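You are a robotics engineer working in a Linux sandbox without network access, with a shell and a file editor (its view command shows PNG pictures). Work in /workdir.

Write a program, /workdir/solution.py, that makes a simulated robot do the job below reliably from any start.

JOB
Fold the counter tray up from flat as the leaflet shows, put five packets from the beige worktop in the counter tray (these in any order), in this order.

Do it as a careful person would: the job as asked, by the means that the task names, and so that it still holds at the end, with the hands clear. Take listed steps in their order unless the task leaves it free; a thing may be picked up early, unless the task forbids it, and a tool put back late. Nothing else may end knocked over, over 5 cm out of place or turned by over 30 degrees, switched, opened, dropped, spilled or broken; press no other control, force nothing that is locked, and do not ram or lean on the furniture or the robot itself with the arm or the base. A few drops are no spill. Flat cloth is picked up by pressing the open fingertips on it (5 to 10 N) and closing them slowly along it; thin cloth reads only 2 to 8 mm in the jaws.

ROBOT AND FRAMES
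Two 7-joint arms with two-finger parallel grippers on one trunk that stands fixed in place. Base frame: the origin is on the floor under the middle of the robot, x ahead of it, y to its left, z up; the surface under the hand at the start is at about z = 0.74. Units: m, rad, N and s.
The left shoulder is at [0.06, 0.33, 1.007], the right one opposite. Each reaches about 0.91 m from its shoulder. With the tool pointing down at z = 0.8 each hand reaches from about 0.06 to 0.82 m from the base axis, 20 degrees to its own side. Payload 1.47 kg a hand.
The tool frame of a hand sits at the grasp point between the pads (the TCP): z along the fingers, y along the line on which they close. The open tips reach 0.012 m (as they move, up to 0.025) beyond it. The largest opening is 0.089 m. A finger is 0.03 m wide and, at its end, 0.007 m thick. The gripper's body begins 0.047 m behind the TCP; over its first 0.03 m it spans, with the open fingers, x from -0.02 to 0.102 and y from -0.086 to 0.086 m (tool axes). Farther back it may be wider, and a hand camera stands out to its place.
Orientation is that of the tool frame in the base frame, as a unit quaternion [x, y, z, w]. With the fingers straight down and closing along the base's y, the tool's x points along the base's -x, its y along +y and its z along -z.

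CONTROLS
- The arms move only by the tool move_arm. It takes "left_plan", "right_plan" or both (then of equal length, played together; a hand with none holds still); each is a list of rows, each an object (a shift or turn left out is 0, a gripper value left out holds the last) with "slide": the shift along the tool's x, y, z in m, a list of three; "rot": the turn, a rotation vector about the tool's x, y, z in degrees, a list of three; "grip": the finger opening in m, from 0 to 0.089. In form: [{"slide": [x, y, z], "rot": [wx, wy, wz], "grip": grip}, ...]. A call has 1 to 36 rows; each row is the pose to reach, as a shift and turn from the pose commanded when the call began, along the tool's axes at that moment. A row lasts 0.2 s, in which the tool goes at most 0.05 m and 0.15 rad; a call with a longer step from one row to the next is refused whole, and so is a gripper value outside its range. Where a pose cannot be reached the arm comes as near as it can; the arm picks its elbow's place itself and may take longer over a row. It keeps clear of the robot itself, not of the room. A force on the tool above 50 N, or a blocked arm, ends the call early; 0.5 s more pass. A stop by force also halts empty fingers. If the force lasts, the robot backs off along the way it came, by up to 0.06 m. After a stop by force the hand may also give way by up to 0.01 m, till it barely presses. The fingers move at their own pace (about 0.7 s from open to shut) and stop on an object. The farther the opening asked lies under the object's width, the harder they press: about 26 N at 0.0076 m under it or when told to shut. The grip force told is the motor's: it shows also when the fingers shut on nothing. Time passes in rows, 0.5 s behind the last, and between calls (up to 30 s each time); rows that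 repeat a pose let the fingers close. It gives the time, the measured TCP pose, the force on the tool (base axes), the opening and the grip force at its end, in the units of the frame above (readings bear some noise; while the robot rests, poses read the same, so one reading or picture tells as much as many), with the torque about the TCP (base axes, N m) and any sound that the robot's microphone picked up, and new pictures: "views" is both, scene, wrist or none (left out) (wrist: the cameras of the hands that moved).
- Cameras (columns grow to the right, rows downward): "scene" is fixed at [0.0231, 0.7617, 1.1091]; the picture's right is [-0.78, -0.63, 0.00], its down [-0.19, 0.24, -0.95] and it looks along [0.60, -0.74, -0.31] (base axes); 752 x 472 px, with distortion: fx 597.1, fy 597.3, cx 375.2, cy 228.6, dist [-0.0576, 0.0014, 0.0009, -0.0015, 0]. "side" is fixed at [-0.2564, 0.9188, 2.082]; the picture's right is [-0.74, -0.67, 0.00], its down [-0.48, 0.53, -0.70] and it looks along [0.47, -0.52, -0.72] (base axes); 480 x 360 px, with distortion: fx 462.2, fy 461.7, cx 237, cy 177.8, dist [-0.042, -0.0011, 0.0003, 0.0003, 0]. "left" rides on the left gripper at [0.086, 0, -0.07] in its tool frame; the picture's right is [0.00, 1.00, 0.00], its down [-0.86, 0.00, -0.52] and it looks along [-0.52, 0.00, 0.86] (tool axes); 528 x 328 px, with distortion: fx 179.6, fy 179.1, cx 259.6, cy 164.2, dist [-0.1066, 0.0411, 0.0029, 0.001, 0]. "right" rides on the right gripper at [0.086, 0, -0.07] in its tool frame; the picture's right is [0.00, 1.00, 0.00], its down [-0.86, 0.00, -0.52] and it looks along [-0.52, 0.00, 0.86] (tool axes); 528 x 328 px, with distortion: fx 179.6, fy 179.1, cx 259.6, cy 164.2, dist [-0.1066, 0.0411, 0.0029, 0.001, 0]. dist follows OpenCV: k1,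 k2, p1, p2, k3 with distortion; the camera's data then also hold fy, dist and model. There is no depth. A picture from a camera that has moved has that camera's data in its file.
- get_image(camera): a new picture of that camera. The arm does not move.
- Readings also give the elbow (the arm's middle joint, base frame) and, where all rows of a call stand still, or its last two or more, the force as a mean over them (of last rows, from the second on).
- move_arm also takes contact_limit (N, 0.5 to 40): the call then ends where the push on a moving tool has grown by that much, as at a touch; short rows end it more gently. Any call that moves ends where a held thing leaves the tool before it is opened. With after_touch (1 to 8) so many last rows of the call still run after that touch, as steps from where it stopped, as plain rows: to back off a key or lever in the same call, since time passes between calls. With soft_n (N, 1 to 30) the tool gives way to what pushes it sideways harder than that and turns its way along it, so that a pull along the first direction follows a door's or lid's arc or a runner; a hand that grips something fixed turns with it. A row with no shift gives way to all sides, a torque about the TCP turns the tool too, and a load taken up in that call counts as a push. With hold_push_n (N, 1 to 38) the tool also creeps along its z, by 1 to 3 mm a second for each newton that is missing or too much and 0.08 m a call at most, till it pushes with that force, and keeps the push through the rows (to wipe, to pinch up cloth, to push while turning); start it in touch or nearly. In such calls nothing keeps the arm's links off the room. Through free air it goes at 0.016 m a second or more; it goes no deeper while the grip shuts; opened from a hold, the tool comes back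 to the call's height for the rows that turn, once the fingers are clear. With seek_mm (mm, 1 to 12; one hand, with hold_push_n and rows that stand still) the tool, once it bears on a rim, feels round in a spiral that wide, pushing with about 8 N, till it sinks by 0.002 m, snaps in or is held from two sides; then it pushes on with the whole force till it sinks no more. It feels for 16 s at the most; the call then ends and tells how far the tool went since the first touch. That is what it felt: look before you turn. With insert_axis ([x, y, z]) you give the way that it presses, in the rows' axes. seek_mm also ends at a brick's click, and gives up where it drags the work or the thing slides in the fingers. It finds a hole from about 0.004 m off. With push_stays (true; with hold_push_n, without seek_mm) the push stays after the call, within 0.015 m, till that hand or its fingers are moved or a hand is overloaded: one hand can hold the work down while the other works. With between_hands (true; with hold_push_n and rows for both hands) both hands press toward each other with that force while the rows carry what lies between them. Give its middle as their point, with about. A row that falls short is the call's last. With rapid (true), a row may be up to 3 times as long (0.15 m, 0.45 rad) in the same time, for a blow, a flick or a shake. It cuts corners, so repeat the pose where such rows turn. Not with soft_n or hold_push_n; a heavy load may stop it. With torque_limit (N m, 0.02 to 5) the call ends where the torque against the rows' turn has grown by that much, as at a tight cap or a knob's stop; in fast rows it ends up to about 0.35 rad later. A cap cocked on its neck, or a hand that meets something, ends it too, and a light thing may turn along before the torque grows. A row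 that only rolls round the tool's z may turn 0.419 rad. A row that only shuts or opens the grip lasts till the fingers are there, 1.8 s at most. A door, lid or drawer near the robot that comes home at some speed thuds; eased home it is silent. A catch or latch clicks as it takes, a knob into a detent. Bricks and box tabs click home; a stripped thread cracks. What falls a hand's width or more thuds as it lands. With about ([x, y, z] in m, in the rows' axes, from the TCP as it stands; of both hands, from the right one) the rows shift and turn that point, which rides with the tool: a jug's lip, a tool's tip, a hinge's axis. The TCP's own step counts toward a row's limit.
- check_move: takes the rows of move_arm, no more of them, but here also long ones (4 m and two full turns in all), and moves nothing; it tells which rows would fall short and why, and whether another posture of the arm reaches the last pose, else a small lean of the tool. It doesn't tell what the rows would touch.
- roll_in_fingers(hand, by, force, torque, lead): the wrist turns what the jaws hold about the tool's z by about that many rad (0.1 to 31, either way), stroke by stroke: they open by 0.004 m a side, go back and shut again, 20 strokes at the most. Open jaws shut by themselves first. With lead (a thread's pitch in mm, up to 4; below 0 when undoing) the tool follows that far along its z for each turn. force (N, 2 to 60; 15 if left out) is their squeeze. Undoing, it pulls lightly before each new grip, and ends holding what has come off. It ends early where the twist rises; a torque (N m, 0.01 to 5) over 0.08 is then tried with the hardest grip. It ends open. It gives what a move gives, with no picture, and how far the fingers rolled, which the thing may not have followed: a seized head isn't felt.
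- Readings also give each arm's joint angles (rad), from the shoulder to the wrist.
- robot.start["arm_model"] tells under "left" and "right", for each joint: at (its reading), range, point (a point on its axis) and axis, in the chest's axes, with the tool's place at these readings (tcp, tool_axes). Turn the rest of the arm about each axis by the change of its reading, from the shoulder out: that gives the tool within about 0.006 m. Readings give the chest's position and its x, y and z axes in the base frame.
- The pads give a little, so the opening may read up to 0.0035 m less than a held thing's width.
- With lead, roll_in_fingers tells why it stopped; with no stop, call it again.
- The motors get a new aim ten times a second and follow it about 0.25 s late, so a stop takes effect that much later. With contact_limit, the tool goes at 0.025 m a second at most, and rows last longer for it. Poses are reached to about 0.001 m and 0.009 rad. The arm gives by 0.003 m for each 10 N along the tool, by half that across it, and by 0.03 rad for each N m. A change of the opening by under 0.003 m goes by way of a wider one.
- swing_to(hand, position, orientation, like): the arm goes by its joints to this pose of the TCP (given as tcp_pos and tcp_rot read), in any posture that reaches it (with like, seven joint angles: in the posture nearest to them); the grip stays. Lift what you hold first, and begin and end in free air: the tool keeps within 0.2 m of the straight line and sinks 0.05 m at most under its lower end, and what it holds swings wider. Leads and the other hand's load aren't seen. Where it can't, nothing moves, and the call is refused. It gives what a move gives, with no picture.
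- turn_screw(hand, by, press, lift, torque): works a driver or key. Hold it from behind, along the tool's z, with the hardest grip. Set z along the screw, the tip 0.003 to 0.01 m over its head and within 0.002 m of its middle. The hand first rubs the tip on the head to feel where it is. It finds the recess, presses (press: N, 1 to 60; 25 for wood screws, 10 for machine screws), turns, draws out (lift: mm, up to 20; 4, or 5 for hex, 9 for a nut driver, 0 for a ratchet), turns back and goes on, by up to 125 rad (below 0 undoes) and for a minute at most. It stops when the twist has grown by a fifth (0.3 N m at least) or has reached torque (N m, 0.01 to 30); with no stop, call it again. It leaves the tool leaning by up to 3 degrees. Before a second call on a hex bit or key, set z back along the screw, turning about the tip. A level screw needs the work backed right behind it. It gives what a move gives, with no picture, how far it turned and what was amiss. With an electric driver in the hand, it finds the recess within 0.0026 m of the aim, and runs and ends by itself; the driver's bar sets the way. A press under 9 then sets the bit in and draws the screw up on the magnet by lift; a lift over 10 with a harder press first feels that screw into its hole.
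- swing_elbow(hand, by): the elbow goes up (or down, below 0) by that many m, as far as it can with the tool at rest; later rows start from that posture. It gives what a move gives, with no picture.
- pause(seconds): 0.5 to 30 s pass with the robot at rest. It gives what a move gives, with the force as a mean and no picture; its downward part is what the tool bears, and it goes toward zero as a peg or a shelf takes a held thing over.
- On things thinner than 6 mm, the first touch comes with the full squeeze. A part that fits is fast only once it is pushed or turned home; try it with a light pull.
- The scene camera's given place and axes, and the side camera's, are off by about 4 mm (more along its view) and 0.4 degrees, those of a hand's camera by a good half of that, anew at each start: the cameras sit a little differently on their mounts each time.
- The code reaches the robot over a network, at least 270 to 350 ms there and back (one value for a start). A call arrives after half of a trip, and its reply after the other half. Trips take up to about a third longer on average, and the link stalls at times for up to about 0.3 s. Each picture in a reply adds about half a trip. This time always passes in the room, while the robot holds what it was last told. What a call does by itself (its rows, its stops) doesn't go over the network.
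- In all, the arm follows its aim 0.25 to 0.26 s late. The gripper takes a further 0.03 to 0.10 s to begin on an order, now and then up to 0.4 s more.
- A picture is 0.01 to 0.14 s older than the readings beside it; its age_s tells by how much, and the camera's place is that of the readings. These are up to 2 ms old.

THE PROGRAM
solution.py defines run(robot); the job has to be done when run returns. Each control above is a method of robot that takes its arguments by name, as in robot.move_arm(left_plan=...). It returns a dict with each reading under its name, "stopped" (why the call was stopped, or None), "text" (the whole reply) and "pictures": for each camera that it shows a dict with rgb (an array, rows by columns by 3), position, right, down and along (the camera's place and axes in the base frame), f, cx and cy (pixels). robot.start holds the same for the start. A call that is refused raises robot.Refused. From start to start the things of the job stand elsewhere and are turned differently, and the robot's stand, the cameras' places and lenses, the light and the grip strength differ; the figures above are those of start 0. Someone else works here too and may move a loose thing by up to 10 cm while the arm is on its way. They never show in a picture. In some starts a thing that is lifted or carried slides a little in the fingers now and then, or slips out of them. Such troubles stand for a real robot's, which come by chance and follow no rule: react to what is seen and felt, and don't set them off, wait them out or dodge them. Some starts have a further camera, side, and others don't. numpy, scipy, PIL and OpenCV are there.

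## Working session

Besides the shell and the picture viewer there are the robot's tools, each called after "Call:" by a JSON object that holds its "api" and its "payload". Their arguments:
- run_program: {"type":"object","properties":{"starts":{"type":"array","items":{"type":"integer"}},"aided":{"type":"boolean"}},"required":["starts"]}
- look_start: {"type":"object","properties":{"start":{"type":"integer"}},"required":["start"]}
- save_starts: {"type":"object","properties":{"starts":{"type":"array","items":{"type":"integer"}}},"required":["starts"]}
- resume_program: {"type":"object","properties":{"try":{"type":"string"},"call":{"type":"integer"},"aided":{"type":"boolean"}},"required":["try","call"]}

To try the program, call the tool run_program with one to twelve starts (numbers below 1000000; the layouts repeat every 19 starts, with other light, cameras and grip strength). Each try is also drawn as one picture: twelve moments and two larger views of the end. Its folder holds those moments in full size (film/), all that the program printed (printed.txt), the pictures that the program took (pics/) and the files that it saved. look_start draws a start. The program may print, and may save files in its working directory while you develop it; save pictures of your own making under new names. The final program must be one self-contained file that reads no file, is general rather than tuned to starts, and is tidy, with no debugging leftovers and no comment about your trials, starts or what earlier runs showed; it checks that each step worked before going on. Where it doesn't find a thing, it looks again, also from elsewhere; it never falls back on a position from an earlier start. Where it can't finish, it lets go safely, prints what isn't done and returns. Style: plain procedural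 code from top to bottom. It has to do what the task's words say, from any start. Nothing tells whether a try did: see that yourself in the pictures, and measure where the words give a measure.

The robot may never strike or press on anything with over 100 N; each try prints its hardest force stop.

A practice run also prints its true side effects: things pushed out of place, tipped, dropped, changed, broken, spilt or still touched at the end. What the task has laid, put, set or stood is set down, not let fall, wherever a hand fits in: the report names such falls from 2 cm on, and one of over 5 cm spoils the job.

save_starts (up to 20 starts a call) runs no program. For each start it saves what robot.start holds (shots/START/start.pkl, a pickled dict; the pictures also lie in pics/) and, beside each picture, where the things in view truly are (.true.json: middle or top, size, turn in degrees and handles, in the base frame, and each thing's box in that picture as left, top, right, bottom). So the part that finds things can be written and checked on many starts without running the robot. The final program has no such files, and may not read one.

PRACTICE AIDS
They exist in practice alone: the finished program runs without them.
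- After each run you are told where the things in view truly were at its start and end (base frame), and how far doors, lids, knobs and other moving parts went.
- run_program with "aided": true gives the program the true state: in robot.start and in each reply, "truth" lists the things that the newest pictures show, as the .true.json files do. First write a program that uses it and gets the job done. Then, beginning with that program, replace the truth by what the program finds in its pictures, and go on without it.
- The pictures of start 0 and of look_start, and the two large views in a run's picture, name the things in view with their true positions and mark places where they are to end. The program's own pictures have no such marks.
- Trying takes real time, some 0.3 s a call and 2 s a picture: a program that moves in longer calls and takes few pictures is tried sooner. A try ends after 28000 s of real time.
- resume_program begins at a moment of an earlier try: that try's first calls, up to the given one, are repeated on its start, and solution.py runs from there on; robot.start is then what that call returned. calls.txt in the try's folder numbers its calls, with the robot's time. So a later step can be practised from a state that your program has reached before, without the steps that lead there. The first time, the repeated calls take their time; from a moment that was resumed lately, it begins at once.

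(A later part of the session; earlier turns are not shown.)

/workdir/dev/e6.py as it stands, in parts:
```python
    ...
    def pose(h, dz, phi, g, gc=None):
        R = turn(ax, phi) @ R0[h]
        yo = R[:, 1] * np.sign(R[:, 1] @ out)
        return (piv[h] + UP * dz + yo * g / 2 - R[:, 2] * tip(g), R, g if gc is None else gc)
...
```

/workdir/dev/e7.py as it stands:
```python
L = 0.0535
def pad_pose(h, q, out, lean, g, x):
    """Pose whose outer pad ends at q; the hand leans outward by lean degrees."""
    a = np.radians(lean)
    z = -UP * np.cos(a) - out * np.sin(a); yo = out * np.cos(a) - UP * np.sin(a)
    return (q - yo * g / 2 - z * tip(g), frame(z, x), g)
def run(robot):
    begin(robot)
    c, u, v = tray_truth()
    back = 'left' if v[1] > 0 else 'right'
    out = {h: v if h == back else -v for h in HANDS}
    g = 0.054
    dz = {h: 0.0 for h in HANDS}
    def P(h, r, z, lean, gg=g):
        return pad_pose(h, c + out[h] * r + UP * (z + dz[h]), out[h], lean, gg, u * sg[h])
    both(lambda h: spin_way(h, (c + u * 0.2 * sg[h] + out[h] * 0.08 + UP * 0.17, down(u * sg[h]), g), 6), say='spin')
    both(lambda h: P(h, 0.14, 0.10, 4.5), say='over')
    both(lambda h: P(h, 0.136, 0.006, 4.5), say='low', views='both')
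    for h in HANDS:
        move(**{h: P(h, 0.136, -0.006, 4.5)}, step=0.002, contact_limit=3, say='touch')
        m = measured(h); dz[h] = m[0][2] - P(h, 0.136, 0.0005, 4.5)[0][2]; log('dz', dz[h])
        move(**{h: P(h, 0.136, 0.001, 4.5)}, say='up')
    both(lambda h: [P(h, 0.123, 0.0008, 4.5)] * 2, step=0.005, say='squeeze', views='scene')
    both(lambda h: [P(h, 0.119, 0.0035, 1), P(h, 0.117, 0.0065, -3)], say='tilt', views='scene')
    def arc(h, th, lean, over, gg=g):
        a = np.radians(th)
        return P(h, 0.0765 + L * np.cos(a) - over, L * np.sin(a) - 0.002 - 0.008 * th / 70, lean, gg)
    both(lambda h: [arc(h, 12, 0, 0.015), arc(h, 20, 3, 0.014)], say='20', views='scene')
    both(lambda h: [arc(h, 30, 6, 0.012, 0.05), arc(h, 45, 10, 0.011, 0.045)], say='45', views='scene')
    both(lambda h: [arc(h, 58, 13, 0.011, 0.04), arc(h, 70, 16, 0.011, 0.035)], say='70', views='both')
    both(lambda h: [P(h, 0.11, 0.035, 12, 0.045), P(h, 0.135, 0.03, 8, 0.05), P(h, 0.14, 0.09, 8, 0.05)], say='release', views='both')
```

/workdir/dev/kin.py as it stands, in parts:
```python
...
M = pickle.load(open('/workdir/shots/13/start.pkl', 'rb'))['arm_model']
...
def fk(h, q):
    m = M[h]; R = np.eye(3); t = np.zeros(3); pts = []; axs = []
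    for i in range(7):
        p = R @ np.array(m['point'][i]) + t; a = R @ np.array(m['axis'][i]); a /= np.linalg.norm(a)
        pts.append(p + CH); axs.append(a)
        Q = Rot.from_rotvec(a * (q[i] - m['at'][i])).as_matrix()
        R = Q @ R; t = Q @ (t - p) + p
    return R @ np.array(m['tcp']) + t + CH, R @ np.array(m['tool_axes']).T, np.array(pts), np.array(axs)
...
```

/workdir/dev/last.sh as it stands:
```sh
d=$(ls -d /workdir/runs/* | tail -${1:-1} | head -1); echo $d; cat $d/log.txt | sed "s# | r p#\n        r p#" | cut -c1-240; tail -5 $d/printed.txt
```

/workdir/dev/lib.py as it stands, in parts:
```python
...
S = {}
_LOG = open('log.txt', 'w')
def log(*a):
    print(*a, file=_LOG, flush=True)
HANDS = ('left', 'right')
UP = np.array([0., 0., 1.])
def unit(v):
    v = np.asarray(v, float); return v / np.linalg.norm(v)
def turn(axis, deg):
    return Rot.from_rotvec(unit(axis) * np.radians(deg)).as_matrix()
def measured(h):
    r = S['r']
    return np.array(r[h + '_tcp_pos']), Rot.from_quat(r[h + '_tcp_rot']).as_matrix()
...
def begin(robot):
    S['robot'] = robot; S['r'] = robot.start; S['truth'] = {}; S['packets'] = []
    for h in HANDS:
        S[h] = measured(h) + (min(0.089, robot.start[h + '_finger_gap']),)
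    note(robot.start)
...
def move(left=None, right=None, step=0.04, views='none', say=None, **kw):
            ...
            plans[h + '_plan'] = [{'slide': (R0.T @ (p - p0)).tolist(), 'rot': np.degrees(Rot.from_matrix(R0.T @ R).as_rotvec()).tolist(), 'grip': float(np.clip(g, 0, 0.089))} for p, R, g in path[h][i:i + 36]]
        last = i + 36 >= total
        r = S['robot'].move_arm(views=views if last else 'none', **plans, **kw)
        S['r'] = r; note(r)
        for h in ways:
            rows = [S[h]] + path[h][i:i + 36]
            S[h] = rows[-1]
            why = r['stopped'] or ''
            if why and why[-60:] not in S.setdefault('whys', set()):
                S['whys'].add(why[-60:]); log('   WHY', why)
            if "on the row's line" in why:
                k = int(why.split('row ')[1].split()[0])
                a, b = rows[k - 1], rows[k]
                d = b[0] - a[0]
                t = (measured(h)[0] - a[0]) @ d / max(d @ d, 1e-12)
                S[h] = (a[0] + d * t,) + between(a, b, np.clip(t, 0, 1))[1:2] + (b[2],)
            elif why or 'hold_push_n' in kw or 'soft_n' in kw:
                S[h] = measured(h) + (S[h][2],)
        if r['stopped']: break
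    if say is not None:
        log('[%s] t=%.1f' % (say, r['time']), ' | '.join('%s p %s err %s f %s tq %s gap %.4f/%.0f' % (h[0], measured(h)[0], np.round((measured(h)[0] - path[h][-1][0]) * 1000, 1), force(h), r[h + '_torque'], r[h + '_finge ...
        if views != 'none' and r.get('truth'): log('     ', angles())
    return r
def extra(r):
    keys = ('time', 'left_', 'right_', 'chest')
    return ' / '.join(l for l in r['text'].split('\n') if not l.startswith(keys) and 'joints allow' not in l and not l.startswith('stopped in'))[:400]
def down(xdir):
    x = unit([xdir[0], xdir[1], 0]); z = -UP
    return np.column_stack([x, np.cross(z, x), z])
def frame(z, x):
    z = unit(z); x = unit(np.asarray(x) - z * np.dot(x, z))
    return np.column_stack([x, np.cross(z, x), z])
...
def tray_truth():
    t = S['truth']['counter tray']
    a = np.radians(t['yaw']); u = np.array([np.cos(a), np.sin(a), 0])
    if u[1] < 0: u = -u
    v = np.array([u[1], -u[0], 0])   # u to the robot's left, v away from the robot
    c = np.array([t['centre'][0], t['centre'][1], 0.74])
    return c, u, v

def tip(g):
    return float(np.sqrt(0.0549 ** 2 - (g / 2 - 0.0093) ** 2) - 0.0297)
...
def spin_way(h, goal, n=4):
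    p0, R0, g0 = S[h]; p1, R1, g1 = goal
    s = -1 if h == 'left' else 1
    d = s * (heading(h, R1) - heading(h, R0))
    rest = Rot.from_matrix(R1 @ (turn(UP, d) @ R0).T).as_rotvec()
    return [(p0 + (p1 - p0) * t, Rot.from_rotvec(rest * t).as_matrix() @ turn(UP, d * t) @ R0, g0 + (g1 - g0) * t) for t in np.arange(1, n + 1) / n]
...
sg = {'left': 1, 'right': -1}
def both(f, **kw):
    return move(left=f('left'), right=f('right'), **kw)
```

Call:
{"api": "run_program", "payload": {"starts": [11], "aided": true}}

```text
start 11: the program ran to its end; ended at 31 s after 13 calls; force stops 0; side effects: none; picture: runs/013_start11/film.png
truly, at the start (base frame, m): counter tray middle [0.554, -0.014, 0.741], turned -92.0 degrees; packet middle [0.693, 0.258, 0.76], turned -98.0 degrees; counter tray inside top [0.558, -0.014, 0.743], turned -92.0 degrees; packet middle [0.473, 0.312, 0.76], turned -98.0 degrees; packet middle [0.448, -0.35, 0.76], turned -110.0 degrees; packet middle [0.69, -0.396, 0.76], turned -114.0 degrees; packet middle [0.385, 0.3, 0.76], turned -92.0 degrees; counter tray left front ear middle [0.457, 0.173, 0.741], turned to 0.0 degrees (shut 90.0, open 0.0); counter tray left wall top middle [0.56, 0.196, 0.741], turned to 0.0 degrees (shut 90.0, open 0.0); counter tray left inner wall middle [0.56, 0.225, 0.741], turned to 0.0 degrees (shut 90.0, open 0.0); counter tray left outer wall middle [0.559, 0.166, 0.741], turned to 0.0 degrees (shut 90.0, open 0.0); counter tray right front ear middle [0.447, -0.195, 0.741], turned to 0.0 degrees (shut 90.0, open 0.0); counter tray right wall top middle [0.548, -0.224, 0.741], turned to 0.0 degrees (shut 90.0, open 0.0); counter tray right outer wall middle [0.548, -0.194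, 0.741], turned to 0.0 degrees (shut 90.0, open 0.0); counter tray right inner wall middle [0.547, -0.253, 0.741], turned to 0.0 degrees (shut 90.0, open 0.0); counter tray left back ear middle [0.661, 0.167, 0.741], turned to 0.0 degrees (shut 90.0, open 0.0)
truly, at the end (base frame, m): counter tray middle [0.554, -0.014, 0.741], turned -92.0 degrees; packet middle [0.693, 0.258, 0.76], turned -98.0 degrees; counter tray inside top [0.558, -0.014, 0.743], turned -92.0 degrees; packet middle [0.473, 0.312, 0.76], turned -98.0 degrees; packet middle [0.448, -0.35, 0.76], turned -110.0 degrees; packet middle [0.69, -0.396, 0.76], turned -114.0 degrees; packet middle [0.385, 0.3, 0.76], turned -92.0 degrees; counter tray back wall middle [0.657, -0.017, 0.741], turned to 0.0 degrees (shut 90.0, open 0.0); leaflet middle [0.864, -0.059, 0.873], turned -93.0 degrees; counter tray right back ear middle [0.65, -0.201, 0.741], turned to 0.0 degrees (shut 90.0, open 0.0); counter tray left back ear middle [0.661, 0.167, 0.741], turned to 0.0 degrees (shut 90.0, open 0.0); counter tray front wall middle [0.45, -0.011, 0.741], turned to 0.0 degrees (shut 90.0, open 0.0); counter tray right outer wall middle [0.548, -0.194, 0.741], turned to 0.0 degrees (shut 90.0, open 0.0); counter tray left outer wall middle [0.559, 0.166, 0.741], turned to 0.0 degrees (shut 90.0, open 0.0); counter tray right wall top middle [0.548, -0.224, 0.741], turned to 0.0 degrees (shut 90.0, open 0.0); counter tray left wall top middle [0.56, 0.196, 0.741], turned to 0.0 degrees (shut 90.0, open 0.0)
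truly, parts that move: counter tray left front ear turns from 90 (shut) to 0 (open) degrees: 0 at the start, 0 to 0 on the way, 0 at the end; counter tray left wall top turns from 90 (shut) to 0 (open) degrees: 0 at the start, 0 to 0 on the way, 0 at the end; counter tray left inner wall turns from 90 (shut) to 0 (open) degrees: 0 at the start, 0 to 0 on the way, 0 at the end; counter tray left outer wall turns from 90 (shut) to 0 (open) degrees: 0 at the start, 0 to 0 on the way, 0 at the end; counter tray right front ear turns from 90 (shut) to 0 (open) degrees: 0 at the start, 0 to 0 on the way, 0 at the end; counter tray right wall top turns from 90 (shut) to 0 (open) degrees: 0 at the start, 0 to 0 on the way, 0 at the end; counter tray right outer wall turns from 90 (shut) to 0 (open) degrees: 0 at the start, 0 to 0 on the way, 0 at the end; counter tray right inner wall turns from 90 (shut) to 0 (open) degrees: 0 at the start, 0 to 0 on the way, 0 at the end
```

```bash
cd /workdir; sh dev/last.sh
```

```text
/workdir/runs/013_start11
[spin] t=8.5 l p [0.4811 0.1879 0.91  ] err [ 0.1 -0.8  0. ] f [ 0.6  0.4 -0.2] tq [0.05, 0.0, -0.02] gap 0.0538/0
        r p [ 0.6262 -0.2167  0.9098] err [-0.8 -0.  -0.2] f [-0.3 -0.4  0.2] tq [-0.01, 0.0, -0.02] gap 0.0538/0  
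[over] t=10.5 l p [0.4408 0.0015 0.8675] err [ 1.6 11.5  3.2] f [-0.8 -0.5  0.4] tq [0.02, -0.06, 0.0] gap 0.0538/0
        r p [ 0.6701 -0.0178  0.8649] err [1.3 0.2 0.6] f [ 0.4 -0.1  1.1] tq [-0.02, -0.01, 0.01] gap 0.0538/0  left hand out of reach, approached as far as the arm can: row 6 (row 6: the arm would meet the other arm; short by 0.012 m and 
[low] t=11.9 l p [0.4414 0.0018 0.8583] err [-1.8 11.9 88. ] f [-0.3  0.2  1. ] tq [0.01, -0.02, -0.01] gap 0.0538/0
        r p [ 0.6687 -0.0175  0.8356] err [ 3.9  0.4 65.3] f [ 0.3 -0.5  1.2] tq [0.03, -0.05, 0.01] gap 0.0538/0  left hand out of reach, approached as far as the arm can: row 1 (row 1: the arm would meet the other arm; short by 0.022 m an
       tray [0.554, -0.014, 0.741] -92.0 tilt 0
[touch] t=14.7 l p [0.4412 0.0011 0.8445] err [-2.  11.2 86.2] f [-0.4 -0.4 -1. ] tq [0.02, -0.01, 0.01] gap 0.0538/0  
dz 0.07968179865256908
[up] t=16.1 l p [0.4408 0.0022 0.9313] err [-2.4 12.3 86.3] f [1.2 0.2 1.3] tq [-0.01, 0.01, 0.01] gap 0.0538/0  
[touch] t=18.3 r p [ 0.6671 -0.0184  0.8197] err [ 2.3 -0.5 61.4] f [ 0.9  0.1 -0.3] tq [0.0, 0.01, -0.01] gap 0.0538/0  
dz 0.054881798652569036
[up] t=19.9 r p [ 0.6666 -0.0182  0.8833] err [ 1.8 -0.3 63.1] f [ 0.7 -1.5 -1.1] tq [0.03, -0.02, -0.01] gap 0.0538/0  
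[squeeze] t=21.6 l p [0.4521 0.0012 0.9312] err [-4.1 11.8 86.4] f [-0.3 -0.7 -0.1] tq [-0.03, 0.0, 0.0] gap 0.0538/0
        r p [ 0.6542 -0.0182  0.8826] err [ 2.4 -0.8 62.6] f [-0.3  0.2 -0.4] tq [0.04, 0.0, 0.0] gap 0.0538/0  
       tray [0.554, -0.014, 0.741] -92.0 tilt 0
[tilt] t=23.6 l p [0.4611 0.0013 0.9338] err [-4.1 12.2 86.8] f [-0.7  0.1 -0.5] tq [-0.01, 0.01, -0.03] gap 0.0538/0
        r p [ 0.6451 -0.0174  0.8851] err [ 2.3 -0.3 62.9] f [ 0.3 -0.1  0.3] tq [-0.03, 0.0, -0.02] gap 0.0538/0  
       tray [0.554, -0.014, 0.741] -92.0 tilt 0
[20] t=25.0 l p [0.4638 0.0002 0.9447] err [-3.3 11.2 87.4] f [0.1 0.2 0.1] tq [-0.01, 0.01, -0.04] gap 0.0538/0
        r p [ 0.6433 -0.0163  0.8941] err [ 2.4  0.7 61.6] f [ 0.3 -0.9 -0.5] tq [-0.02, 0.01, -0.01] gap 0.0538/0  
       tray [0.554, -0.014, 0.741] -92.0 tilt 0
[45] t=26.4 l p [0.4658 0.0013 0.9655] err [-3.  12.3 88. ] f [ 0.6 -0.1 -0.6] tq [0.02, 0.04, 0.04] gap 0.0450/0
        r p [ 0.6416 -0.0169  0.9152] err [ 2.4  0.1 62.5] f [ 0.2  0.  -0.4] tq [-0.01, -0.02, -0.01] gap 0.0447/0  
       tray [0.554, -0.014, 0.741] -92.0 tilt 0
[70] t=28.5 l p [0.4771 0.0002 0.9746] err [-3.2 11.6 86.2] f [-0.6 -0.2  0.1] tq [0.03, -0.02, 0.0] gap 0.0354/0
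        r p [ 0.634  -0.0175  0.9221] err [ 6.3 -0.9 58.5] f [ 0.6 -0.5  1.1] tq [0.0, 0.0, 0.0] gap 0.0351/0  right hand out of reach, approached as far as the arm can: row 2 (row 2: the arm is stretched; short by 0.006 m and 0.052 rad)
       tray [0.554, -0.014, 0.741] -92.0 tilt 0
[release] t=30.5 l p [0.4332 0.0015 0.9911] err [-2.4 11.4 55.3] f [-0.5  0.9 -0.4] tq [0.01, 0.01, 0.03] gap 0.0505/0
        r p [ 0.6736 -0.0193  0.9101] err [ 1.2 -1.2 -0.9] f [ 0.2  0.8 -0.4] tq [-0.02, 0.01, 0.02] gap 0.0503/0  right hand out of reach, approached as far as the arm can: row 3 (row 3: the arm is stretched; short by 0.03 m and 0.0 rad)
       tray [0.554, -0.014, 0.741] -92.0 tilt 0
```

```bash
cd /workdir; ls runs/013_start11/pics | tr '\n' ' '; python - <<'E'
import sys; sys.path.insert(0,'dev')
from kin import *
np.set_printoptions(precision=3,suppress=True)
for h in ('left','right'):
    print(h, np.array(M[h]['range']))
    print(np.array(M[h]['point']), np.array(M[h]['axis']), M[h]['tcp'], M[h]['at'])
E
grep -n "WHY" runs/013_start11/log.txt | head -3; sed -n 2,3p runs/013_start11/log.txt | cut -c200-700
```

```text
000_left.json 000_left.png 000_right.json 000_right.png 000_scene.json 000_scene.png 000_side.json 000_side.png 004_left.json 004_left.png 004_right.json 004_right.png 004_scene.json 004_scene.png 010_scene.json 010_scene.png 011_scene.json 011_scene.png 012_scene.json 012_scene.png 013_scene.json 013_scene.png 014_left.json 014_left.png 014_right.json 014_right.png 014_scene.json 014_scene.png 015_left.json 015_left.png 015_right.json 015_right.png 015_scene.json 015_scene.png left [[-3.054  3.054]
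 [-2.025  2.059]
 [-3.054  3.054]
 [-0.052  3.159]
 [-3.054  3.054]
 [-1.658  3.107]
 [-3.054  3.054]]
[[ 0.06   0.33   0.   ]
 [ 0.06   0.33   0.   ]
 [-0.007  0.385  0.28 ]
 [ 0.039  0.365  0.295]
 [ 0.357  0.216  0.284]
 [ 0.357  0.216  0.284]
 [ 0.425  0.183  0.187]] [[ 0.     0.    -1.   ]
 [ 0.632  0.775  0.   ]
 [ 0.23  -0.187 -0.955]
 [ 0.42   0.904 -0.076]
 [-0.87   0.425  0.251]
 [ 0.439  0.899  0.   ]
 [ 0.     0.     1.   ]] [0.4251, 0.1829, 0.037] [0.68417, -0.30107, -0.26093, 2.11639, -0.07906, 1.3172, -2.68693]
right [[-3.054  3.054]
 [-2.025  2.059]
 [-3.054  3.054]
 [-0.052  3.159]
 [-3.054  3.054]
 [-1.658  3.107]
 [-3.054  3.054]]
[[ 0.06  -0.33   0.   ]
 [ 0.06  -0.33   0.   ]
 [ 0.042 -0.458  0.263]
 [ 0.086 -0.434  0.278]
 [ 0.369 -0.227  0.263]
 [ 0.369 -0.227  0.263]
 [ 0.427 -0.178  0.166]] [[ 0.     0.     1.   ]
 [-0.99   0.139  0.   ]
 [-0.062 -0.438  0.897]
 [-0.542  0.769  0.338]
 [ 0.736  0.629 -0.25 ]
 [-0.649  0.76  -0.   ]
 [ 0.     0.    -1.   ]] [0.4273, -0.1778, 0.0157] [1.431, -0.45763, -0.87074, 2.14675, -0.35657, 1.31807, -2.43508]
01, 0.01] gap 0.0538/0  left hand out of reach, approached as far as the arm can: row 6 (row 6: the arm would meet the other arm; short by 0.012 m and 0.0 rad)
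-0.05, 0.01] gap 0.0538/0  left hand out of reach, approached as far as the arm can: row 1 (row 1: the arm would meet the other arm; short by 0.022 m and 0.0 rad)
```

View /workdir/runs/013_start11/film.png

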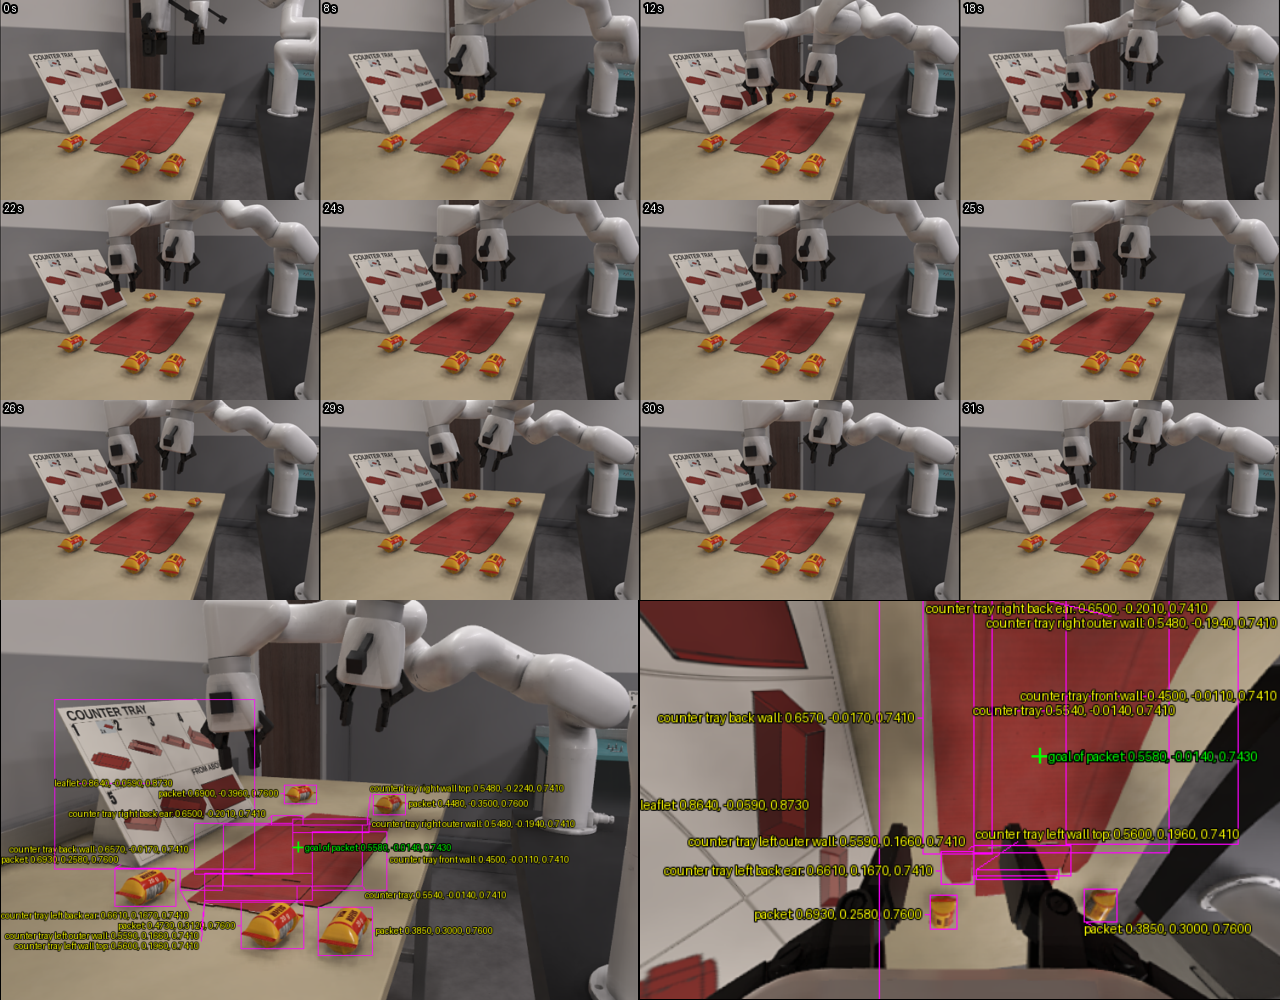

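```bash
cd /workdir; python - <<'E'
s=open('dev/e7.py').read()
s=s.replace('''def pad_pose(h, q, out, lean, g, x):''','''def pad_pose(h, q, out, lean, g, x, side=0):''')
s=s.replace('''    return (q - yo * g / 2 - z * tip(g), frame(z, x), g)''','''    T = turn(np.cross(UP, x), side)
    return (q - T @ (yo * g / 2 + z * tip(g)), T @ frame(z, x), g)''')
s=s.replace("out[h], lean, gg, u * sg[h])","out[h], lean, gg, u * sg[h], 6 + max(0, lean - 4.5) * 0.5)")
open('dev/e7.py','w').write(s)
s=open('dev/lib.py').read()
s=s.replace("        if r['stopped']: break\n","        if 'out of reach' in r['text'] and S.get('strict', True):\n            log('REACH', say, extra(r)); raise SystemExit\n        if r['stopped']: break\n")
open('dev/lib.py','w').write(s)
E
cat dev/lib.py dev/e7.py > solution.py
```

```text
(no output)
```

Call:
{"api": "run_program", "payload": {"starts": [10], "aided": true}}

```text
start 10: the program ran to its end; ended at 29 s after 13 calls; force stops 0; side effects: none; picture: runs/014_start10/film.png
truly, at the start (base frame, m): counter tray middle [0.509, -0.016, 0.741], turned 104.0 degrees; packet middle [0.417, 0.362, 0.76], turned -96.0 degrees; counter tray inside top [0.505, -0.016, 0.743], turned 104.0 degrees; packet middle [0.512, 0.327, 0.76], turned -85.0 degrees; packet middle [0.624, -0.371, 0.76], turned -84.0 degrees; packet middle [0.706, 0.231, 0.76], turned -80.0 degrees; packet middle [0.433, -0.336, 0.76], turned -100.0 degrees; counter tray right inner wall middle [0.453, 0.217, 0.741], turned to 0.0 degrees (shut 90.0, open 0.0); counter tray right wall top middle [0.46, 0.188, 0.741], turned to 0.0 degrees (shut 90.0, open 0.0); counter tray right outer wall middle [0.467, 0.159, 0.741], turned to 0.0 degrees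 (shut 90.0, open 0.0); counter tray right front ear middle [0.565, 0.187, 0.741], turned to 0.0 degrees (shut 90.0, open 0.0); counter tray left back ear middle [0.453, -0.219, 0.741], turned to 0.0 degrees (shut 90.0, open 0.0); counter tray left outer wall middle [0.551, -0.191, 0.741], turned to 0.0 degrees (shut 90.0, open 0.0); counter tray right back ear middle [0.367, 0.14, 0.741], turned to 0.0 degrees (shut 90.0, open 0.0); counter tray back wall middle [0.409, -0.04, 0.741], turned to 0.0 degrees (shut 90.0, open 0.0); counter tray left wall top middle [0.558, -0.22, 0.741], turned to 0.0 degrees (shut 90.0, open 0.0)
truly, at the end (base frame, m): counter tray middle [0.508, -0.012, 0.741], turned 106.0 degrees; packet middle [0.417, 0.362, 0.76], turned -96.0 degrees; counter tray inside top [0.504, -0.013, 0.743], turned 106.0 degrees; packet middle [0.512, 0.327, 0.76], turned -85.0 degrees; packet middle [0.624, -0.371, 0.76], turned -84.0 degrees; packet middle [0.706, 0.231, 0.76], turned -80.0 degrees; packet middle [0.433, -0.336, 0.76], turned -100.0 degrees; counter tray front wall middle [0.607, 0.017, 0.742], turned to 1.0 degrees (shut 90.0, open 0.0); counter tray back wall middle [0.409, -0.041, 0.742], turned to 1.1 degrees (shut 90.0, open 0.0); counter tray left front ear middle [0.657, -0.16, 0.742], turned to 0.6 degrees (shut 90.0, open 0.0); counter tray left back ear middle [0.462, -0.217, 0.742], turned to 0.7 degrees (shut 90.0, open 0.0); counter tray right back ear middle [0.359, 0.137, 0.742], turned to 0.0 degrees (shut 90.0, open 0.0); counter tray right front ear middle [0.554, 0.194, 0.742], turned to 0.0 degrees (shut 90.0, open 0.0); leaflet middle [0.841, -0.073, 0.873], turned -78.0 degrees; counter tray left outer wall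 middle [0.559, -0.184, 0.742], turned to 0.1 degrees (shut 90.0, open 0.0); counter tray right outer wall middle [0.457, 0.161, 0.742], turned to 0.0 degrees (shut 90.0, open 0.0)
truly, parts that move: counter tray right inner wall turns from 90 (shut) to 0 (open) degrees: 0 at the start, 0 to 0 on the way, 0 at the end; counter tray right wall top turns from 90 (shut) to 0 (open) degrees: 0 at the start, 0 to 0 on the way, 0 at the end; counter tray right outer wall turns from 90 (shut) to 0 (open) degrees: 0 at the start, 0 to 0.1 on the way, 0 at the end; counter tray right front ear turns from 90 (shut) to 0 (open) degrees: 0 at the start, 0 to 0 on the way, 0 at the end; counter tray left back ear turns from 90 (shut) to 0 (open) degrees: 0 at the start, 0 to 0.7 on the way, 0.7 at the end; counter tray left outer wall turns from 90 (shut) to 0 (open) degrees: 0 at the start, 0 to 0.1 on the way, 0.1 at the end; counter tray right back ear turns from 90 (shut) to 0 (open) degrees: 0 at the start, 0 to 0 on the way, 0 at the end; counter tray back wall turns from 90 (shut) to 0 (open) degrees: 0 at the start, 0 to 7.8 on the way, 1.1 at the end
```

```bash
cd /workdir; sh dev/last.sh
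```

```text
/workdir/runs/014_start10
[spin] t=8.0 l p [0.5387 0.1972 0.9098] err [ 0.5 -0.2 -0.2] f [ 0.1 -0.1 -0.1] tq [-0.01, 0.05, 0.03] gap 0.0545/0
        r p [ 0.4802 -0.2292  0.91  ] err [0.4 0.2 0. ] f [0.  0.2 0.1] tq [0.02, 0.0, -0.01] gap 0.0539/0  
[over] t=10.0 l p [0.62   0.0139 0.8632] err [ 0.2 -0.3 -1. ] f [-0.4 -0.2  0.6] tq [-0.02, -0.02, 0.01] gap 0.0545/0
        r p [ 0.3983 -0.0457  0.8636] err [ 0.1  0.5 -0.6] f [ 0.5 -0.5 -0.3] tq [-0.01, 0.02, -0.01] gap 0.0539/0  
[low] t=11.5 l p [0.6157 0.0125 0.7709] err [-0.2 -0.8  0.7] f [ 0.1 -0.3  0. ] tq [0.01, 0.01, 0.01] gap 0.0545/0
        r p [ 0.4031 -0.0458  0.7705] err [ 1.  -0.5  0.3] f [ 0.4 -0.1  0.5] tq [0.01, 0.02, 0.01] gap 0.0539/0  
       tray [0.509, -0.016, 0.741] 104.0 tilt 0
   WHY stopped in row 5 (left hand): the force on the tool changed by as much as was asked; the commanded pose now lies on the row's line, as far along as the tool got
[touch] t=13.8 l p [0.6159 0.0125 0.7659] err [-0.  -0.8  7.7] f [-0.5 -0.6  1.7] tq [0.01, -0.05, -0.02] gap 0.0545/0 stopped in row 5 (left hand): TOUCH 
dz 0.0012150163040056672
[up] t=14.8 l p [0.6159 0.0126 0.766 ] err [-0.  -0.7 -0.4] f [ 0.5 -0.3  0.1] tq [0.01, 0.02, 0.02] gap 0.0545/0  
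[touch] t=16.6 r p [ 0.4034 -0.0455  0.7659] err [ 1.3 -0.2  7.7] f [-0.5  0.  -0.2] tq [0.0, 0.0, 0.0] gap 0.0539/0 stopped in row 5 (right hand): TOUCH 
dz 0.0012150163040056672
[up] t=17.7 r p [ 0.4033 -0.0456  0.7659] err [ 1.2 -0.3 -0.5] f [ 0.3  0.  -0.2] tq [0.0, 0.02, 0.0] gap 0.0539/0  
[squeeze] t=19.3 l p [0.6075 0.0132 0.7672] err [4.2 3.1 1. ] f [ 6.5  1.3 -1. ] tq [0.03, -0.12, -0.08] gap 0.0556/4
        r p [ 0.4103 -0.0435  0.7653] err [-4.4 -1.4 -0.9] f [-7.2 -2.3  3.4] tq [-0.08, 0.26, -0.09] gap 0.0557/4  
       tray [0.509, -0.014, 0.742] 104.0 tilt 0
[tilt] t=21.2 l p [0.6039 0.0149 0.7719] err [9.2 7.3 3.5] f [16.5  4.7 -0.9] tq [0.11, -0.31, -0.15] gap 0.0568/8
        r p [ 0.4155 -0.0421  0.7674] err [-7.8 -2.5 -1. ] f [-16.1  -5.    8.4] tq [-0.16, 0.0, 0.01] gap 0.0564/12  
      bw=7.8 fw=6.4 tray [0.51, -0.013, 0.743] 105.0 tilt 1
   WHY stopped in row 2 (right hand): the held thing left the tool; the commanded pose is now the measured one
[20] t=23.0 l p [0.6044 0.0167 0.7832] err [11.6  9.3  4.5] f [ 0.4 -0.4 -0.1] tq [0.04, -0.03, 0.01] gap 0.0538/0
        r p [ 0.4154 -0.0433  0.7725] err [-9.8 -3.9 -6.2] f [ 0.   0.4 -0.5] tq [-0.03, 0.0, 0.01] gap 0.0529/0 stopped in row 2 (right hand): the held thing left the tool 
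      bw=1.1 fw=1.0 lbe=0.7 lfe=0.6 tray [0.508, -0.012, 0.741] 106.0 tilt 0
[45] t=24.6 l p [0.5914 0.0085 0.7983] err [ 0.7 -0.1 -0.4] f [-0.5 -0.2  0.3] tq [-0.04, 0.0, 0.0] gap 0.0455/0
        r p [ 0.4275 -0.0413  0.7983] err [ 0.2 -0.7 -0.4] f [0.1 0.1 0.2] tq [0.01, 0.02, -0.01] gap 0.0454/0  
      bw=1.1 fw=1.0 lbe=0.7 lfe=0.6 tray [0.508, -0.012, 0.741] 106.0 tilt 0
[70] t=25.9 l p [0.58   0.0071 0.8095] err [ 0.8 -0.4  0.2] f [-0.8 -0.6  0.9] tq [0.01, -0.02, 0.02] gap 0.0351/0
        r p [ 0.4388 -0.0399  0.8087] err [-0.  -0.4 -0.6] f [ 0.3 -0.2  0.7] tq [0.0, 0.0, 0.03] gap 0.0350/0  
      bw=1.1 fw=1.0 lbe=0.7 lfe=0.6 tray [0.508, -0.012, 0.741] 106.0 tilt 0
[release] t=28.0 l p [0.6241 0.0165 0.8569] err [ 1.   0.4 -0.2] f [-0.6  0.   0.5] tq [0.0, 0.04, -0.04] gap 0.0503/0
        r p [ 0.3944 -0.0493  0.8577] err [-0.5 -1.2  0.6] f [ 0.   0.5 -0.9] tq [-0.03, 0.04, 0.03] gap 0.0498/0  
      bw=1.1 fw=1.0 lbe=0.7 lfe=0.6 tray [0.508, -0.012, 0.741] 106.0 tilt 0
```

```bash
cd /workdir; python - <<'E'
s=open('dev/lib.py').read()
s=s.replace("        if 'out of reach' in r['text']","""        if not r['stopped'] and 'hold_push_n' not in kw:
            for h in ways: print(h, *S[h][0], *Rot.from_matrix(S[h][1]).as_quat(), *r[h + '_tcp_pos'], *r[h + '_tcp_rot'], *r[h + '_contact_force'], *r[h + '_torque'], *r[h + '_joint angles'], file=_DATA, flush=True)
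        if 'out of reach' in r['text']""")
s=s.replace("def log(*a):","_DATA = open('data.txt', 'w')\ndef log(*a):")
s=s.replace("if why and why[-60:] not in S.setdefault('whys', set()):","if False:")
open('dev/lib.py','w').write(s)
s=open('dev/e7.py').read()
i=s.index("    both(lambda h: [P(h, 0.123")
s=s[:i]+'''    cz = {h: -0.003 if h == back else 0.001 for h in HANDS}
    both(lambda h: [P(h, 0.123, 0.0003, 4.5), P(h, 0.116, cz[h] * 0.7, 4.5)], step=0.005, say='squeeze')
    def arc(h, th, lean, over, gg=g):
        a = np.radians(th)
        return P(h, 0.0765 + L * np.cos(a) - over, L * np.sin(a) - 0.002 - 0.008 * th / 70 + cz[h] * over / 0.015, lean, gg)
    both(lambda h: [arc(h, 4, 1, 0.019), arc(h, 8, -3, 0.021), arc(h, 14, -3, 0.021, 0.06), arc(h, 22, 0, 0.019, 0.062)], say='22', views='scene')
    both(lambda h: [arc(h, 30, 6, 0.016, 0.062), arc(h, 45, 10, 0.014, 0.062)], say='45', views='scene')
    both(lambda h: [arc(h, 60, 13, 0.014, 0.062)], say='60', views='both')
    both(lambda h: [P(h, 0.11, 0.035, 12, 0.066), P(h, 0.135, 0.03, 8, 0.066), P(h, 0.14, 0.09, 8, 0.066)], say='release', views='both')
'''
open('dev/e7.py','w').write(s)
E
cat dev/lib.py dev/e7.py > solution.py
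```

```text
(no output)
```

Call:
{"api": "run_program", "payload": {"starts": [10], "aided": true}}

```text
start 10: the program ran to its end; ended at 29 s after 12 calls; force stops 0; side effects: none; picture: runs/015_start10/film.png
truly, at the start (base frame, m): counter tray middle [0.509, -0.016, 0.741], turned 104.0 degrees; packet middle [0.417, 0.362, 0.76], turned -96.0 degrees; counter tray inside top [0.505, -0.016, 0.743], turned 104.0 degrees; packet middle [0.512, 0.327, 0.76], turned -85.0 degrees; packet middle [0.624, -0.371, 0.76], turned -84.0 degrees; packet middle [0.706, 0.231, 0.76], turned -80.0 degrees; packet middle [0.433, -0.336, 0.76], turned -100.0 degrees; counter tray right inner wall middle [0.453, 0.217, 0.741], turned to 0.0 degrees (shut 90.0, open 0.0); counter tray right wall top middle [0.46, 0.188, 0.741], turned to 0.0 degrees (shut 90.0, open 0.0); counter tray right outer wall middle [0.467, 0.159, 0.741], turned to 0.0 degrees (shut 90.0, open 0.0); counter tray right front ear middle [0.565, 0.187, 0.741], turned to 0.0 degrees (shut 90.0, open 0.0); counter tray left back ear middle [0.453, -0.219, 0.741], turned to 0.0 degrees (shut 90.0, open 0.0); counter tray left outer wall middle [0.551, -0.191, 0.741], turned to 0.0 degrees (shut 90.0, open 0.0); counter tray right back ear middle [0.367, 0.14, 0.741], turned to 0.0 degrees (shut 90.0, open 0.0); counter tray back wall middle [0.409, -0.04, 0.741], turned to 0.0 degrees (shut 90.0, open 0.0); counter tray left wall top middle [0.558, -0.22, 0.741], turned to 0.0 degrees (shut 90.0, open 0.0)
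truly, at the end (base frame, m): counter tray middle [0.542, 0.0, 0.742], turned 108.0 degrees; packet middle [0.417, 0.362, 0.76], turned -96.0 degrees; counter tray inside top [0.538, -0.001, 0.743], turned 108.0 degrees; packet middle [0.512, 0.327, 0.76], turned -85.0 degrees; packet middle [0.624, -0.371, 0.76], turned -84.0 degrees; packet middle [0.706, 0.231, 0.76], turned -80.0 degrees; packet middle [0.433, -0.336, 0.76], turned -100.0 degrees; counter tray front wall middle [0.639, 0.032, 0.746], turned to 9.8 degrees (shut 90.0, open 0.0); counter tray back wall middle [0.444, -0.032, 0.744], turned to 6.4 degrees (shut 90.0, open 0.0); counter tray left front ear middle [0.696, -0.143, 0.746], turned to -0.3 degrees (shut 90.0, open 0.0); counter tray left outer wall middle [0.598, -0.171, 0.742], turned to -0.0 degrees (shut 90.0, open 0.0); counter tray left back ear middle [0.503, -0.207, 0.745], turned to 0.5 degrees (shut 90.0, open 0.0); counter tray right back ear middle [0.388, 0.144, 0.744], turned to 0.1 degrees (shut 90.0, open 0.0); counter tray right front ear middle [0.58, 0.207, 0.746], turned to -0.1 degrees (shut 90.0, open 0.0); counter tray right outer wall middle [0.485, 0.171, 0.742], turned to 0.3 degrees (shut 90.0, open 0.0); leaflet middle [0.841, -0.073, 0.873], turned -78.0 degrees
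truly, parts that move: counter tray right inner wall turns from 90 (shut) to 0 (open) degrees: 0 at the start, 0 to 0 on the way, 0 at the end; counter tray right wall top turns from 90 (shut) to 0 (open) degrees: 0 at the start, 0 to 0 on the way, 0 at the end; counter tray right outer wall turns from 90 (shut) to 0 (open) degrees: 0 at the start, -0.4 to 0.3 on the way, 0.3 at the end; counter tray right front ear turns from 90 (shut) to 0 (open) degrees: 0 at the start, -0.1 to 0 on the way, -0.1 at the end; counter tray left back ear turns from 90 (shut) to 0 (open) degrees: 0 at the start, 0 to 0.7 on the way, 0.5 at the end; counter tray left outer wall turns from 90 (shut) to 0 (open) degrees: 0 at the start, 0 to 0.2 on the way, -0 at the end; counter tray right back ear turns from 90 (shut) to 0 (open) degrees: 0 at the start, 0 to 0.1 on the way, 0.1 at the end; counter tray back wall turns from 90 (shut) to 0 (open) degrees: 0 at the start, 0 to 9.6 on the way, 6.4 at the end
```

```bash
cd /workdir; sh dev/last.sh | tail -n +15
```

```text
[squeeze] t=20.7 l p [0.6063 0.0157 0.7673] err [9.8 7.3 4. ] f [15.6  5.7  0.2] tq [0.14, -0.34, -0.16] gap 0.0571/8
        r p [ 0.4125 -0.0427  0.7646] err [-9.  -2.3 -1.4] f [-18.5  -5.4   9. ] tq [-0.28, 0.51, -0.16] gap 0.0566/12  
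[22] t=23.6 l p [0.5994 0.0169 0.7798] err [17.1 12.4  6.2] f [23.3  9.4  0.5] tq [0.2, -0.48, -0.22] gap 0.0658/12
        r p [ 0.4211 -0.0412  0.7698] err [-14.6  -4.7  -8.7] f [-22.8  -9.   -0.7] tq [-0.14, 0.35, -0.11] gap 0.0663/12  
      bw=9.6 fw=9.0 tray [0.51, -0.011, 0.747] 106.0 tilt 2
[45] t=25.0 l p [0.5863 0.0117 0.7982] err [7.  6.1 3.6] f [-1.6  1.   0.6] tq [-0.04, -0.11, 0.01] gap 0.0620/0
        r p [ 0.4347 -0.0406  0.7949] err [-4.  -3.  -3.3] f [ 2.7  0.6 -0.3] tq [0.0, 0.2, 0.05] gap 0.0626/0  
      bw=8.2 fw=13.0 lbe=0.7 row=-0.4 tray [0.528, -0.005, 0.746] 107.0 tilt 1
[60] t=26.1 l p [0.5694 0.0032 0.8022] err [-0.2 -0.9 -0.4] f [-0.5 -0.6 -0.7] tq [0.02, -0.04, 0.03] gap 0.0616/0
        r p [ 0.4496 -0.0368  0.8066] err [ 1.2 -0.7  0.3] f [-0.3  0.7 -0.1] tq [-0.03, 0.0, -0.01] gap 0.0622/0  
      bw=6.4 fw=9.8 lbe=0.5 lfe=-0.3 row=0.3 tray [0.542, 0.0, 0.742] 108.0 tilt 0
[release] t=28.4 l p [0.6152 0.0139 0.8546] err [ 0.2  0.1 -0.6] f [ 0.1 -0.2  0.9] tq [0.0, -0.02, 0.03] gap 0.0654/0
        r p [ 0.404  -0.0474  0.8555] err [ 1.  -1.6  0.4] f [-0.2  0.5 -0.1] tq [-0.01, 0.01, -0.02] gap 0.0664/0  
      bw=6.4 fw=9.8 lbe=0.5 lfe=-0.3 row=0.3 tray [0.542, 0.0, 0.742] 108.0 tilt 0
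```

```bash
cd /workdir; cat > dev/fitk.py <<'E'
import sys,glob; sys.path.insert(0,'/workdir/dev')
from kin import *
from scipy.optimize import nnls
np.set_printoptions(precision=4,suppress=True,linewidth=200)
A=[];B=[];rows=[]
for f in sorted(glob.glob('/workdir/runs/*/data.txt')):
    for l in open(f):
        w=l.split();h=w[0];d=np.array(w[1:],float)
        pc,qc,pm,qm,F,T,q=d[:3],d[3:7],d[7:10],d[10:14],d[14:17],d[17:20],d[20:27]
        if np.linalg.norm(F)<6: continue
        p,R,pts,axs=fk(h,q)
        J=np.vstack([np.cross(axs,p-pts).T,axs.T])
        tau=J.T@np.r_[F,T]
        e=np.r_[pm-pc,(Rot.from_quat(qm)*Rot.from_quat(qc).inv()).as_rotvec()]
        W=np.array([1,1,1,.2,.2,.2])
        A.append(J*tau*W[:,None]);B.append(e*W);rows.append((f,h,F))
c,res=nnls(np.vstack(A),np.concatenate(B))
print('compliance',c*1000,'k',1/np.maximum(c,1e-9),len(A))
R=np.array([b-a@c for a,b in zip(A,B)]);print('rms mm',np.sqrt((R**2).mean(0))*1000)
if len(sys.argv)>1:
    for a,b,r in zip(A,B,rows): print(r[1][0],r[2],np.round(b*1000,1),np.round(a@c*1000,1))
E
python dev/fitk.py 1
```

```text
compliance [1.1116 1.0945 0.8831 0.9855 6.0368 4.4522 7.727 ] k [ 899.5706  913.6806 1132.3484 1014.7417  165.6498  224.6104  129.4159] 4
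rms mm [0.6112 0.8293 1.3305 1.0472 0.7299 0.4349]
l [15.6  5.7  0.2] [ 9.8  7.3  4.   2.6 -4.5  1.5] [10.   8.6  3.7  1.8 -5.   1.9]
r [-18.5  -5.4   9. ] [-9.  -2.3 -1.4 -3.9  5.5  0.5] [-9.  -1.3 -4.  -2.1  4.9  1. ]
l [23.3  9.4  0.5] [17.1 12.4  6.2  2.  -6.4  3.2] [15.9 12.1  6.7  1.4 -7.6  2.6]
r [-22.8  -9.   -0.7] [-14.6  -4.7  -8.7  -4.3   8.3   1.3] [-14.4  -4.7  -8.6  -4.3   8.2   1.5]
```

```bash
cd /workdir; cat >> dev/lib.py <<'E'

JOINT_GIVE = np.array([1.1, 1.1, 0.9, 1.0, 6.0, 4.5, 7.7]) / 1000
def jacobian(h):
    m = S['robot'].start['arm_model'][h]; q = S['r'][h + '_joint angles']
    R = np.eye(3); t = np.zeros(3); pts = []; axs = []
    for i in range(7):
        p = R @ np.array(m['point'][i]) + t; a = unit(R @ np.array(m['axis'][i]))
        pts.append(p); axs.append(a)
        Q = Rot.from_rotvec(a * (q[i] - m['at'][i])).as_matrix()
        R = Q @ R; t = Q @ (t - p) + p
    tcp = R @ np.array(m['tcp']) + t
    return np.vstack([np.cross(axs, tcp - np.array(pts)).T, np.array(axs).T])
def braced(h, pose, F, at):
    """The pose to ask for so that the hand stands at pose while the force F acts on it at the point at."""
    J = jacobian(h)
    d = J @ (JOINT_GIVE * (J.T @ np.r_[F, np.cross(at - pose[0], F)]))
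    return (pose[0] - d[:3], Rot.from_rotvec(-d[3:]).as_matrix() @ pose[1], pose[2])
L = 0.0535
def pad_pose(q, out, lean, g, x, side=0):
    """Pose whose outer pad ends at q; the hand leans outward by lean degrees and toward x by side."""
    a = np.radians(lean)
    z = -UP * np.cos(a) - out * np.sin(a); yo = out * np.cos(a) - UP * np.sin(a)
    T = turn(np.cross(UP, x), side)
    return (q - T @ (yo * g / 2 + z * tip(g)), T @ frame(z, x), g)
def moment(th):
    return 0.0235 * min(th, 0.36 * th + 7.7)
E
cat > dev/e8.py <<'E'

def walls():
    return [S['truth'][n]['now'] for n in ('counter tray front wall', 'counter tray back wall') if n in S['truth']]
def run(robot):
    begin(robot)
    c, u, v = tray_truth()
    back = 'left' if v[1] > 0 else 'right'
    out = {h: v if h == back else -v for h in HANDS}
    g = 0.054
    dz = {h: 0.0 for h in HANDS}
    def P(h, r, z, lean, gg=g, F=0, V=0, side=6):
        q = c + out[h] * (r - F * 0.00013) + UP * (z + dz[h])
        return braced(h, pad_pose(q, out[h], lean, gg, u * sg[h], side), out[h] * F + UP * V, q)
    both(lambda h: spin_way(h, (c + u * 0.2 * sg[h] + out[h] * 0.08 + UP * 0.17, down(u * sg[h]), g), 6))
    both(lambda h: [P(h, 0.14, 0.10, 4.5), P(h, 0.136, 0.006, 4.5)])
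    for h in HANDS:
        move(**{h: P(h, 0.136, -0.006, 4.5)}, step=0.002, contact_limit=3)
        m = measured(h); dz[h] = m[0][2] - P(h, 0.136, 0.0, 4.5)[0][2]; log('dz', dz[h])
        move(**{h: P(h, 0.136, 0.0005, 4.5)})
    both(lambda h: [P(h, 0.13, 0, 4.5, V=2), P(h, 0.13, 0, 3.5, F=12, V=2), P(h, 0.13, 0, 3, F=22, V=2)], step=0.006, say='squeeze')
    def arc(h, th, lean, F, gg=g, low=0.0, side=6):
        a = np.radians(th)
        V = max(0, F * np.tan(a) - moment(th) / L / np.cos(a))
        return P(h, 0.0765 + L * np.cos(a), L * np.sin(a) - low, lean, gg, F, V, side)
    both(lambda h: [arc(h, 4, 0, 28), arc(h, 8, -3, 32), arc(h, 14, -3, 31, 0.058), arc(h, 21, -2, 28, 0.062), arc(h, 28, 0, 25, 0.062)], say='28', views='scene')
    both(lambda h: [arc(h, 18, 0, 14, 0.066), arc(h, 10, 0, 3, 0.066), P(h, 0.14, 0.012, 4, 0.066), P(h, 0.14, 0.04, 4, 0.066)], say='release', views='both')
    c, u, v = tray_truth(); out = {h: v if h == back else -v for h in HANDS}
    g = 0.05
    both(lambda h: [P(h, 0.14, 0.04, 10, g), P(h, 0.138, 0.001, 12, g), P(h, 0.13, 0.001, 12, g)], say='again')
    both(lambda h: [arc(h, 10, 12, 8, g, 0.008), arc(h, 15, 12, 20, g, 0.008), arc(h, 25, 12, 23, g, 0.008), arc(h, 35, 12, 20, g, 0.008)], say='35', views='scene')
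    both(lambda h: [arc(h, 50, 13, 18, g, 0.008, 10), arc(h, 65, 15, 17, g, 0.008, 14)], say='65', views='both')
    both(lambda h: [P(h, 0.11, 0.035, 12, 0.056, side=14), P(h, 0.135, 0.03, 8, 0.056, side=14), P(h, 0.14, 0.09, 8, 0.056, side=14)], say='release', views='both')
E
cat dev/lib.py dev/e8.py > solution.py
```

```text
(no output)
```

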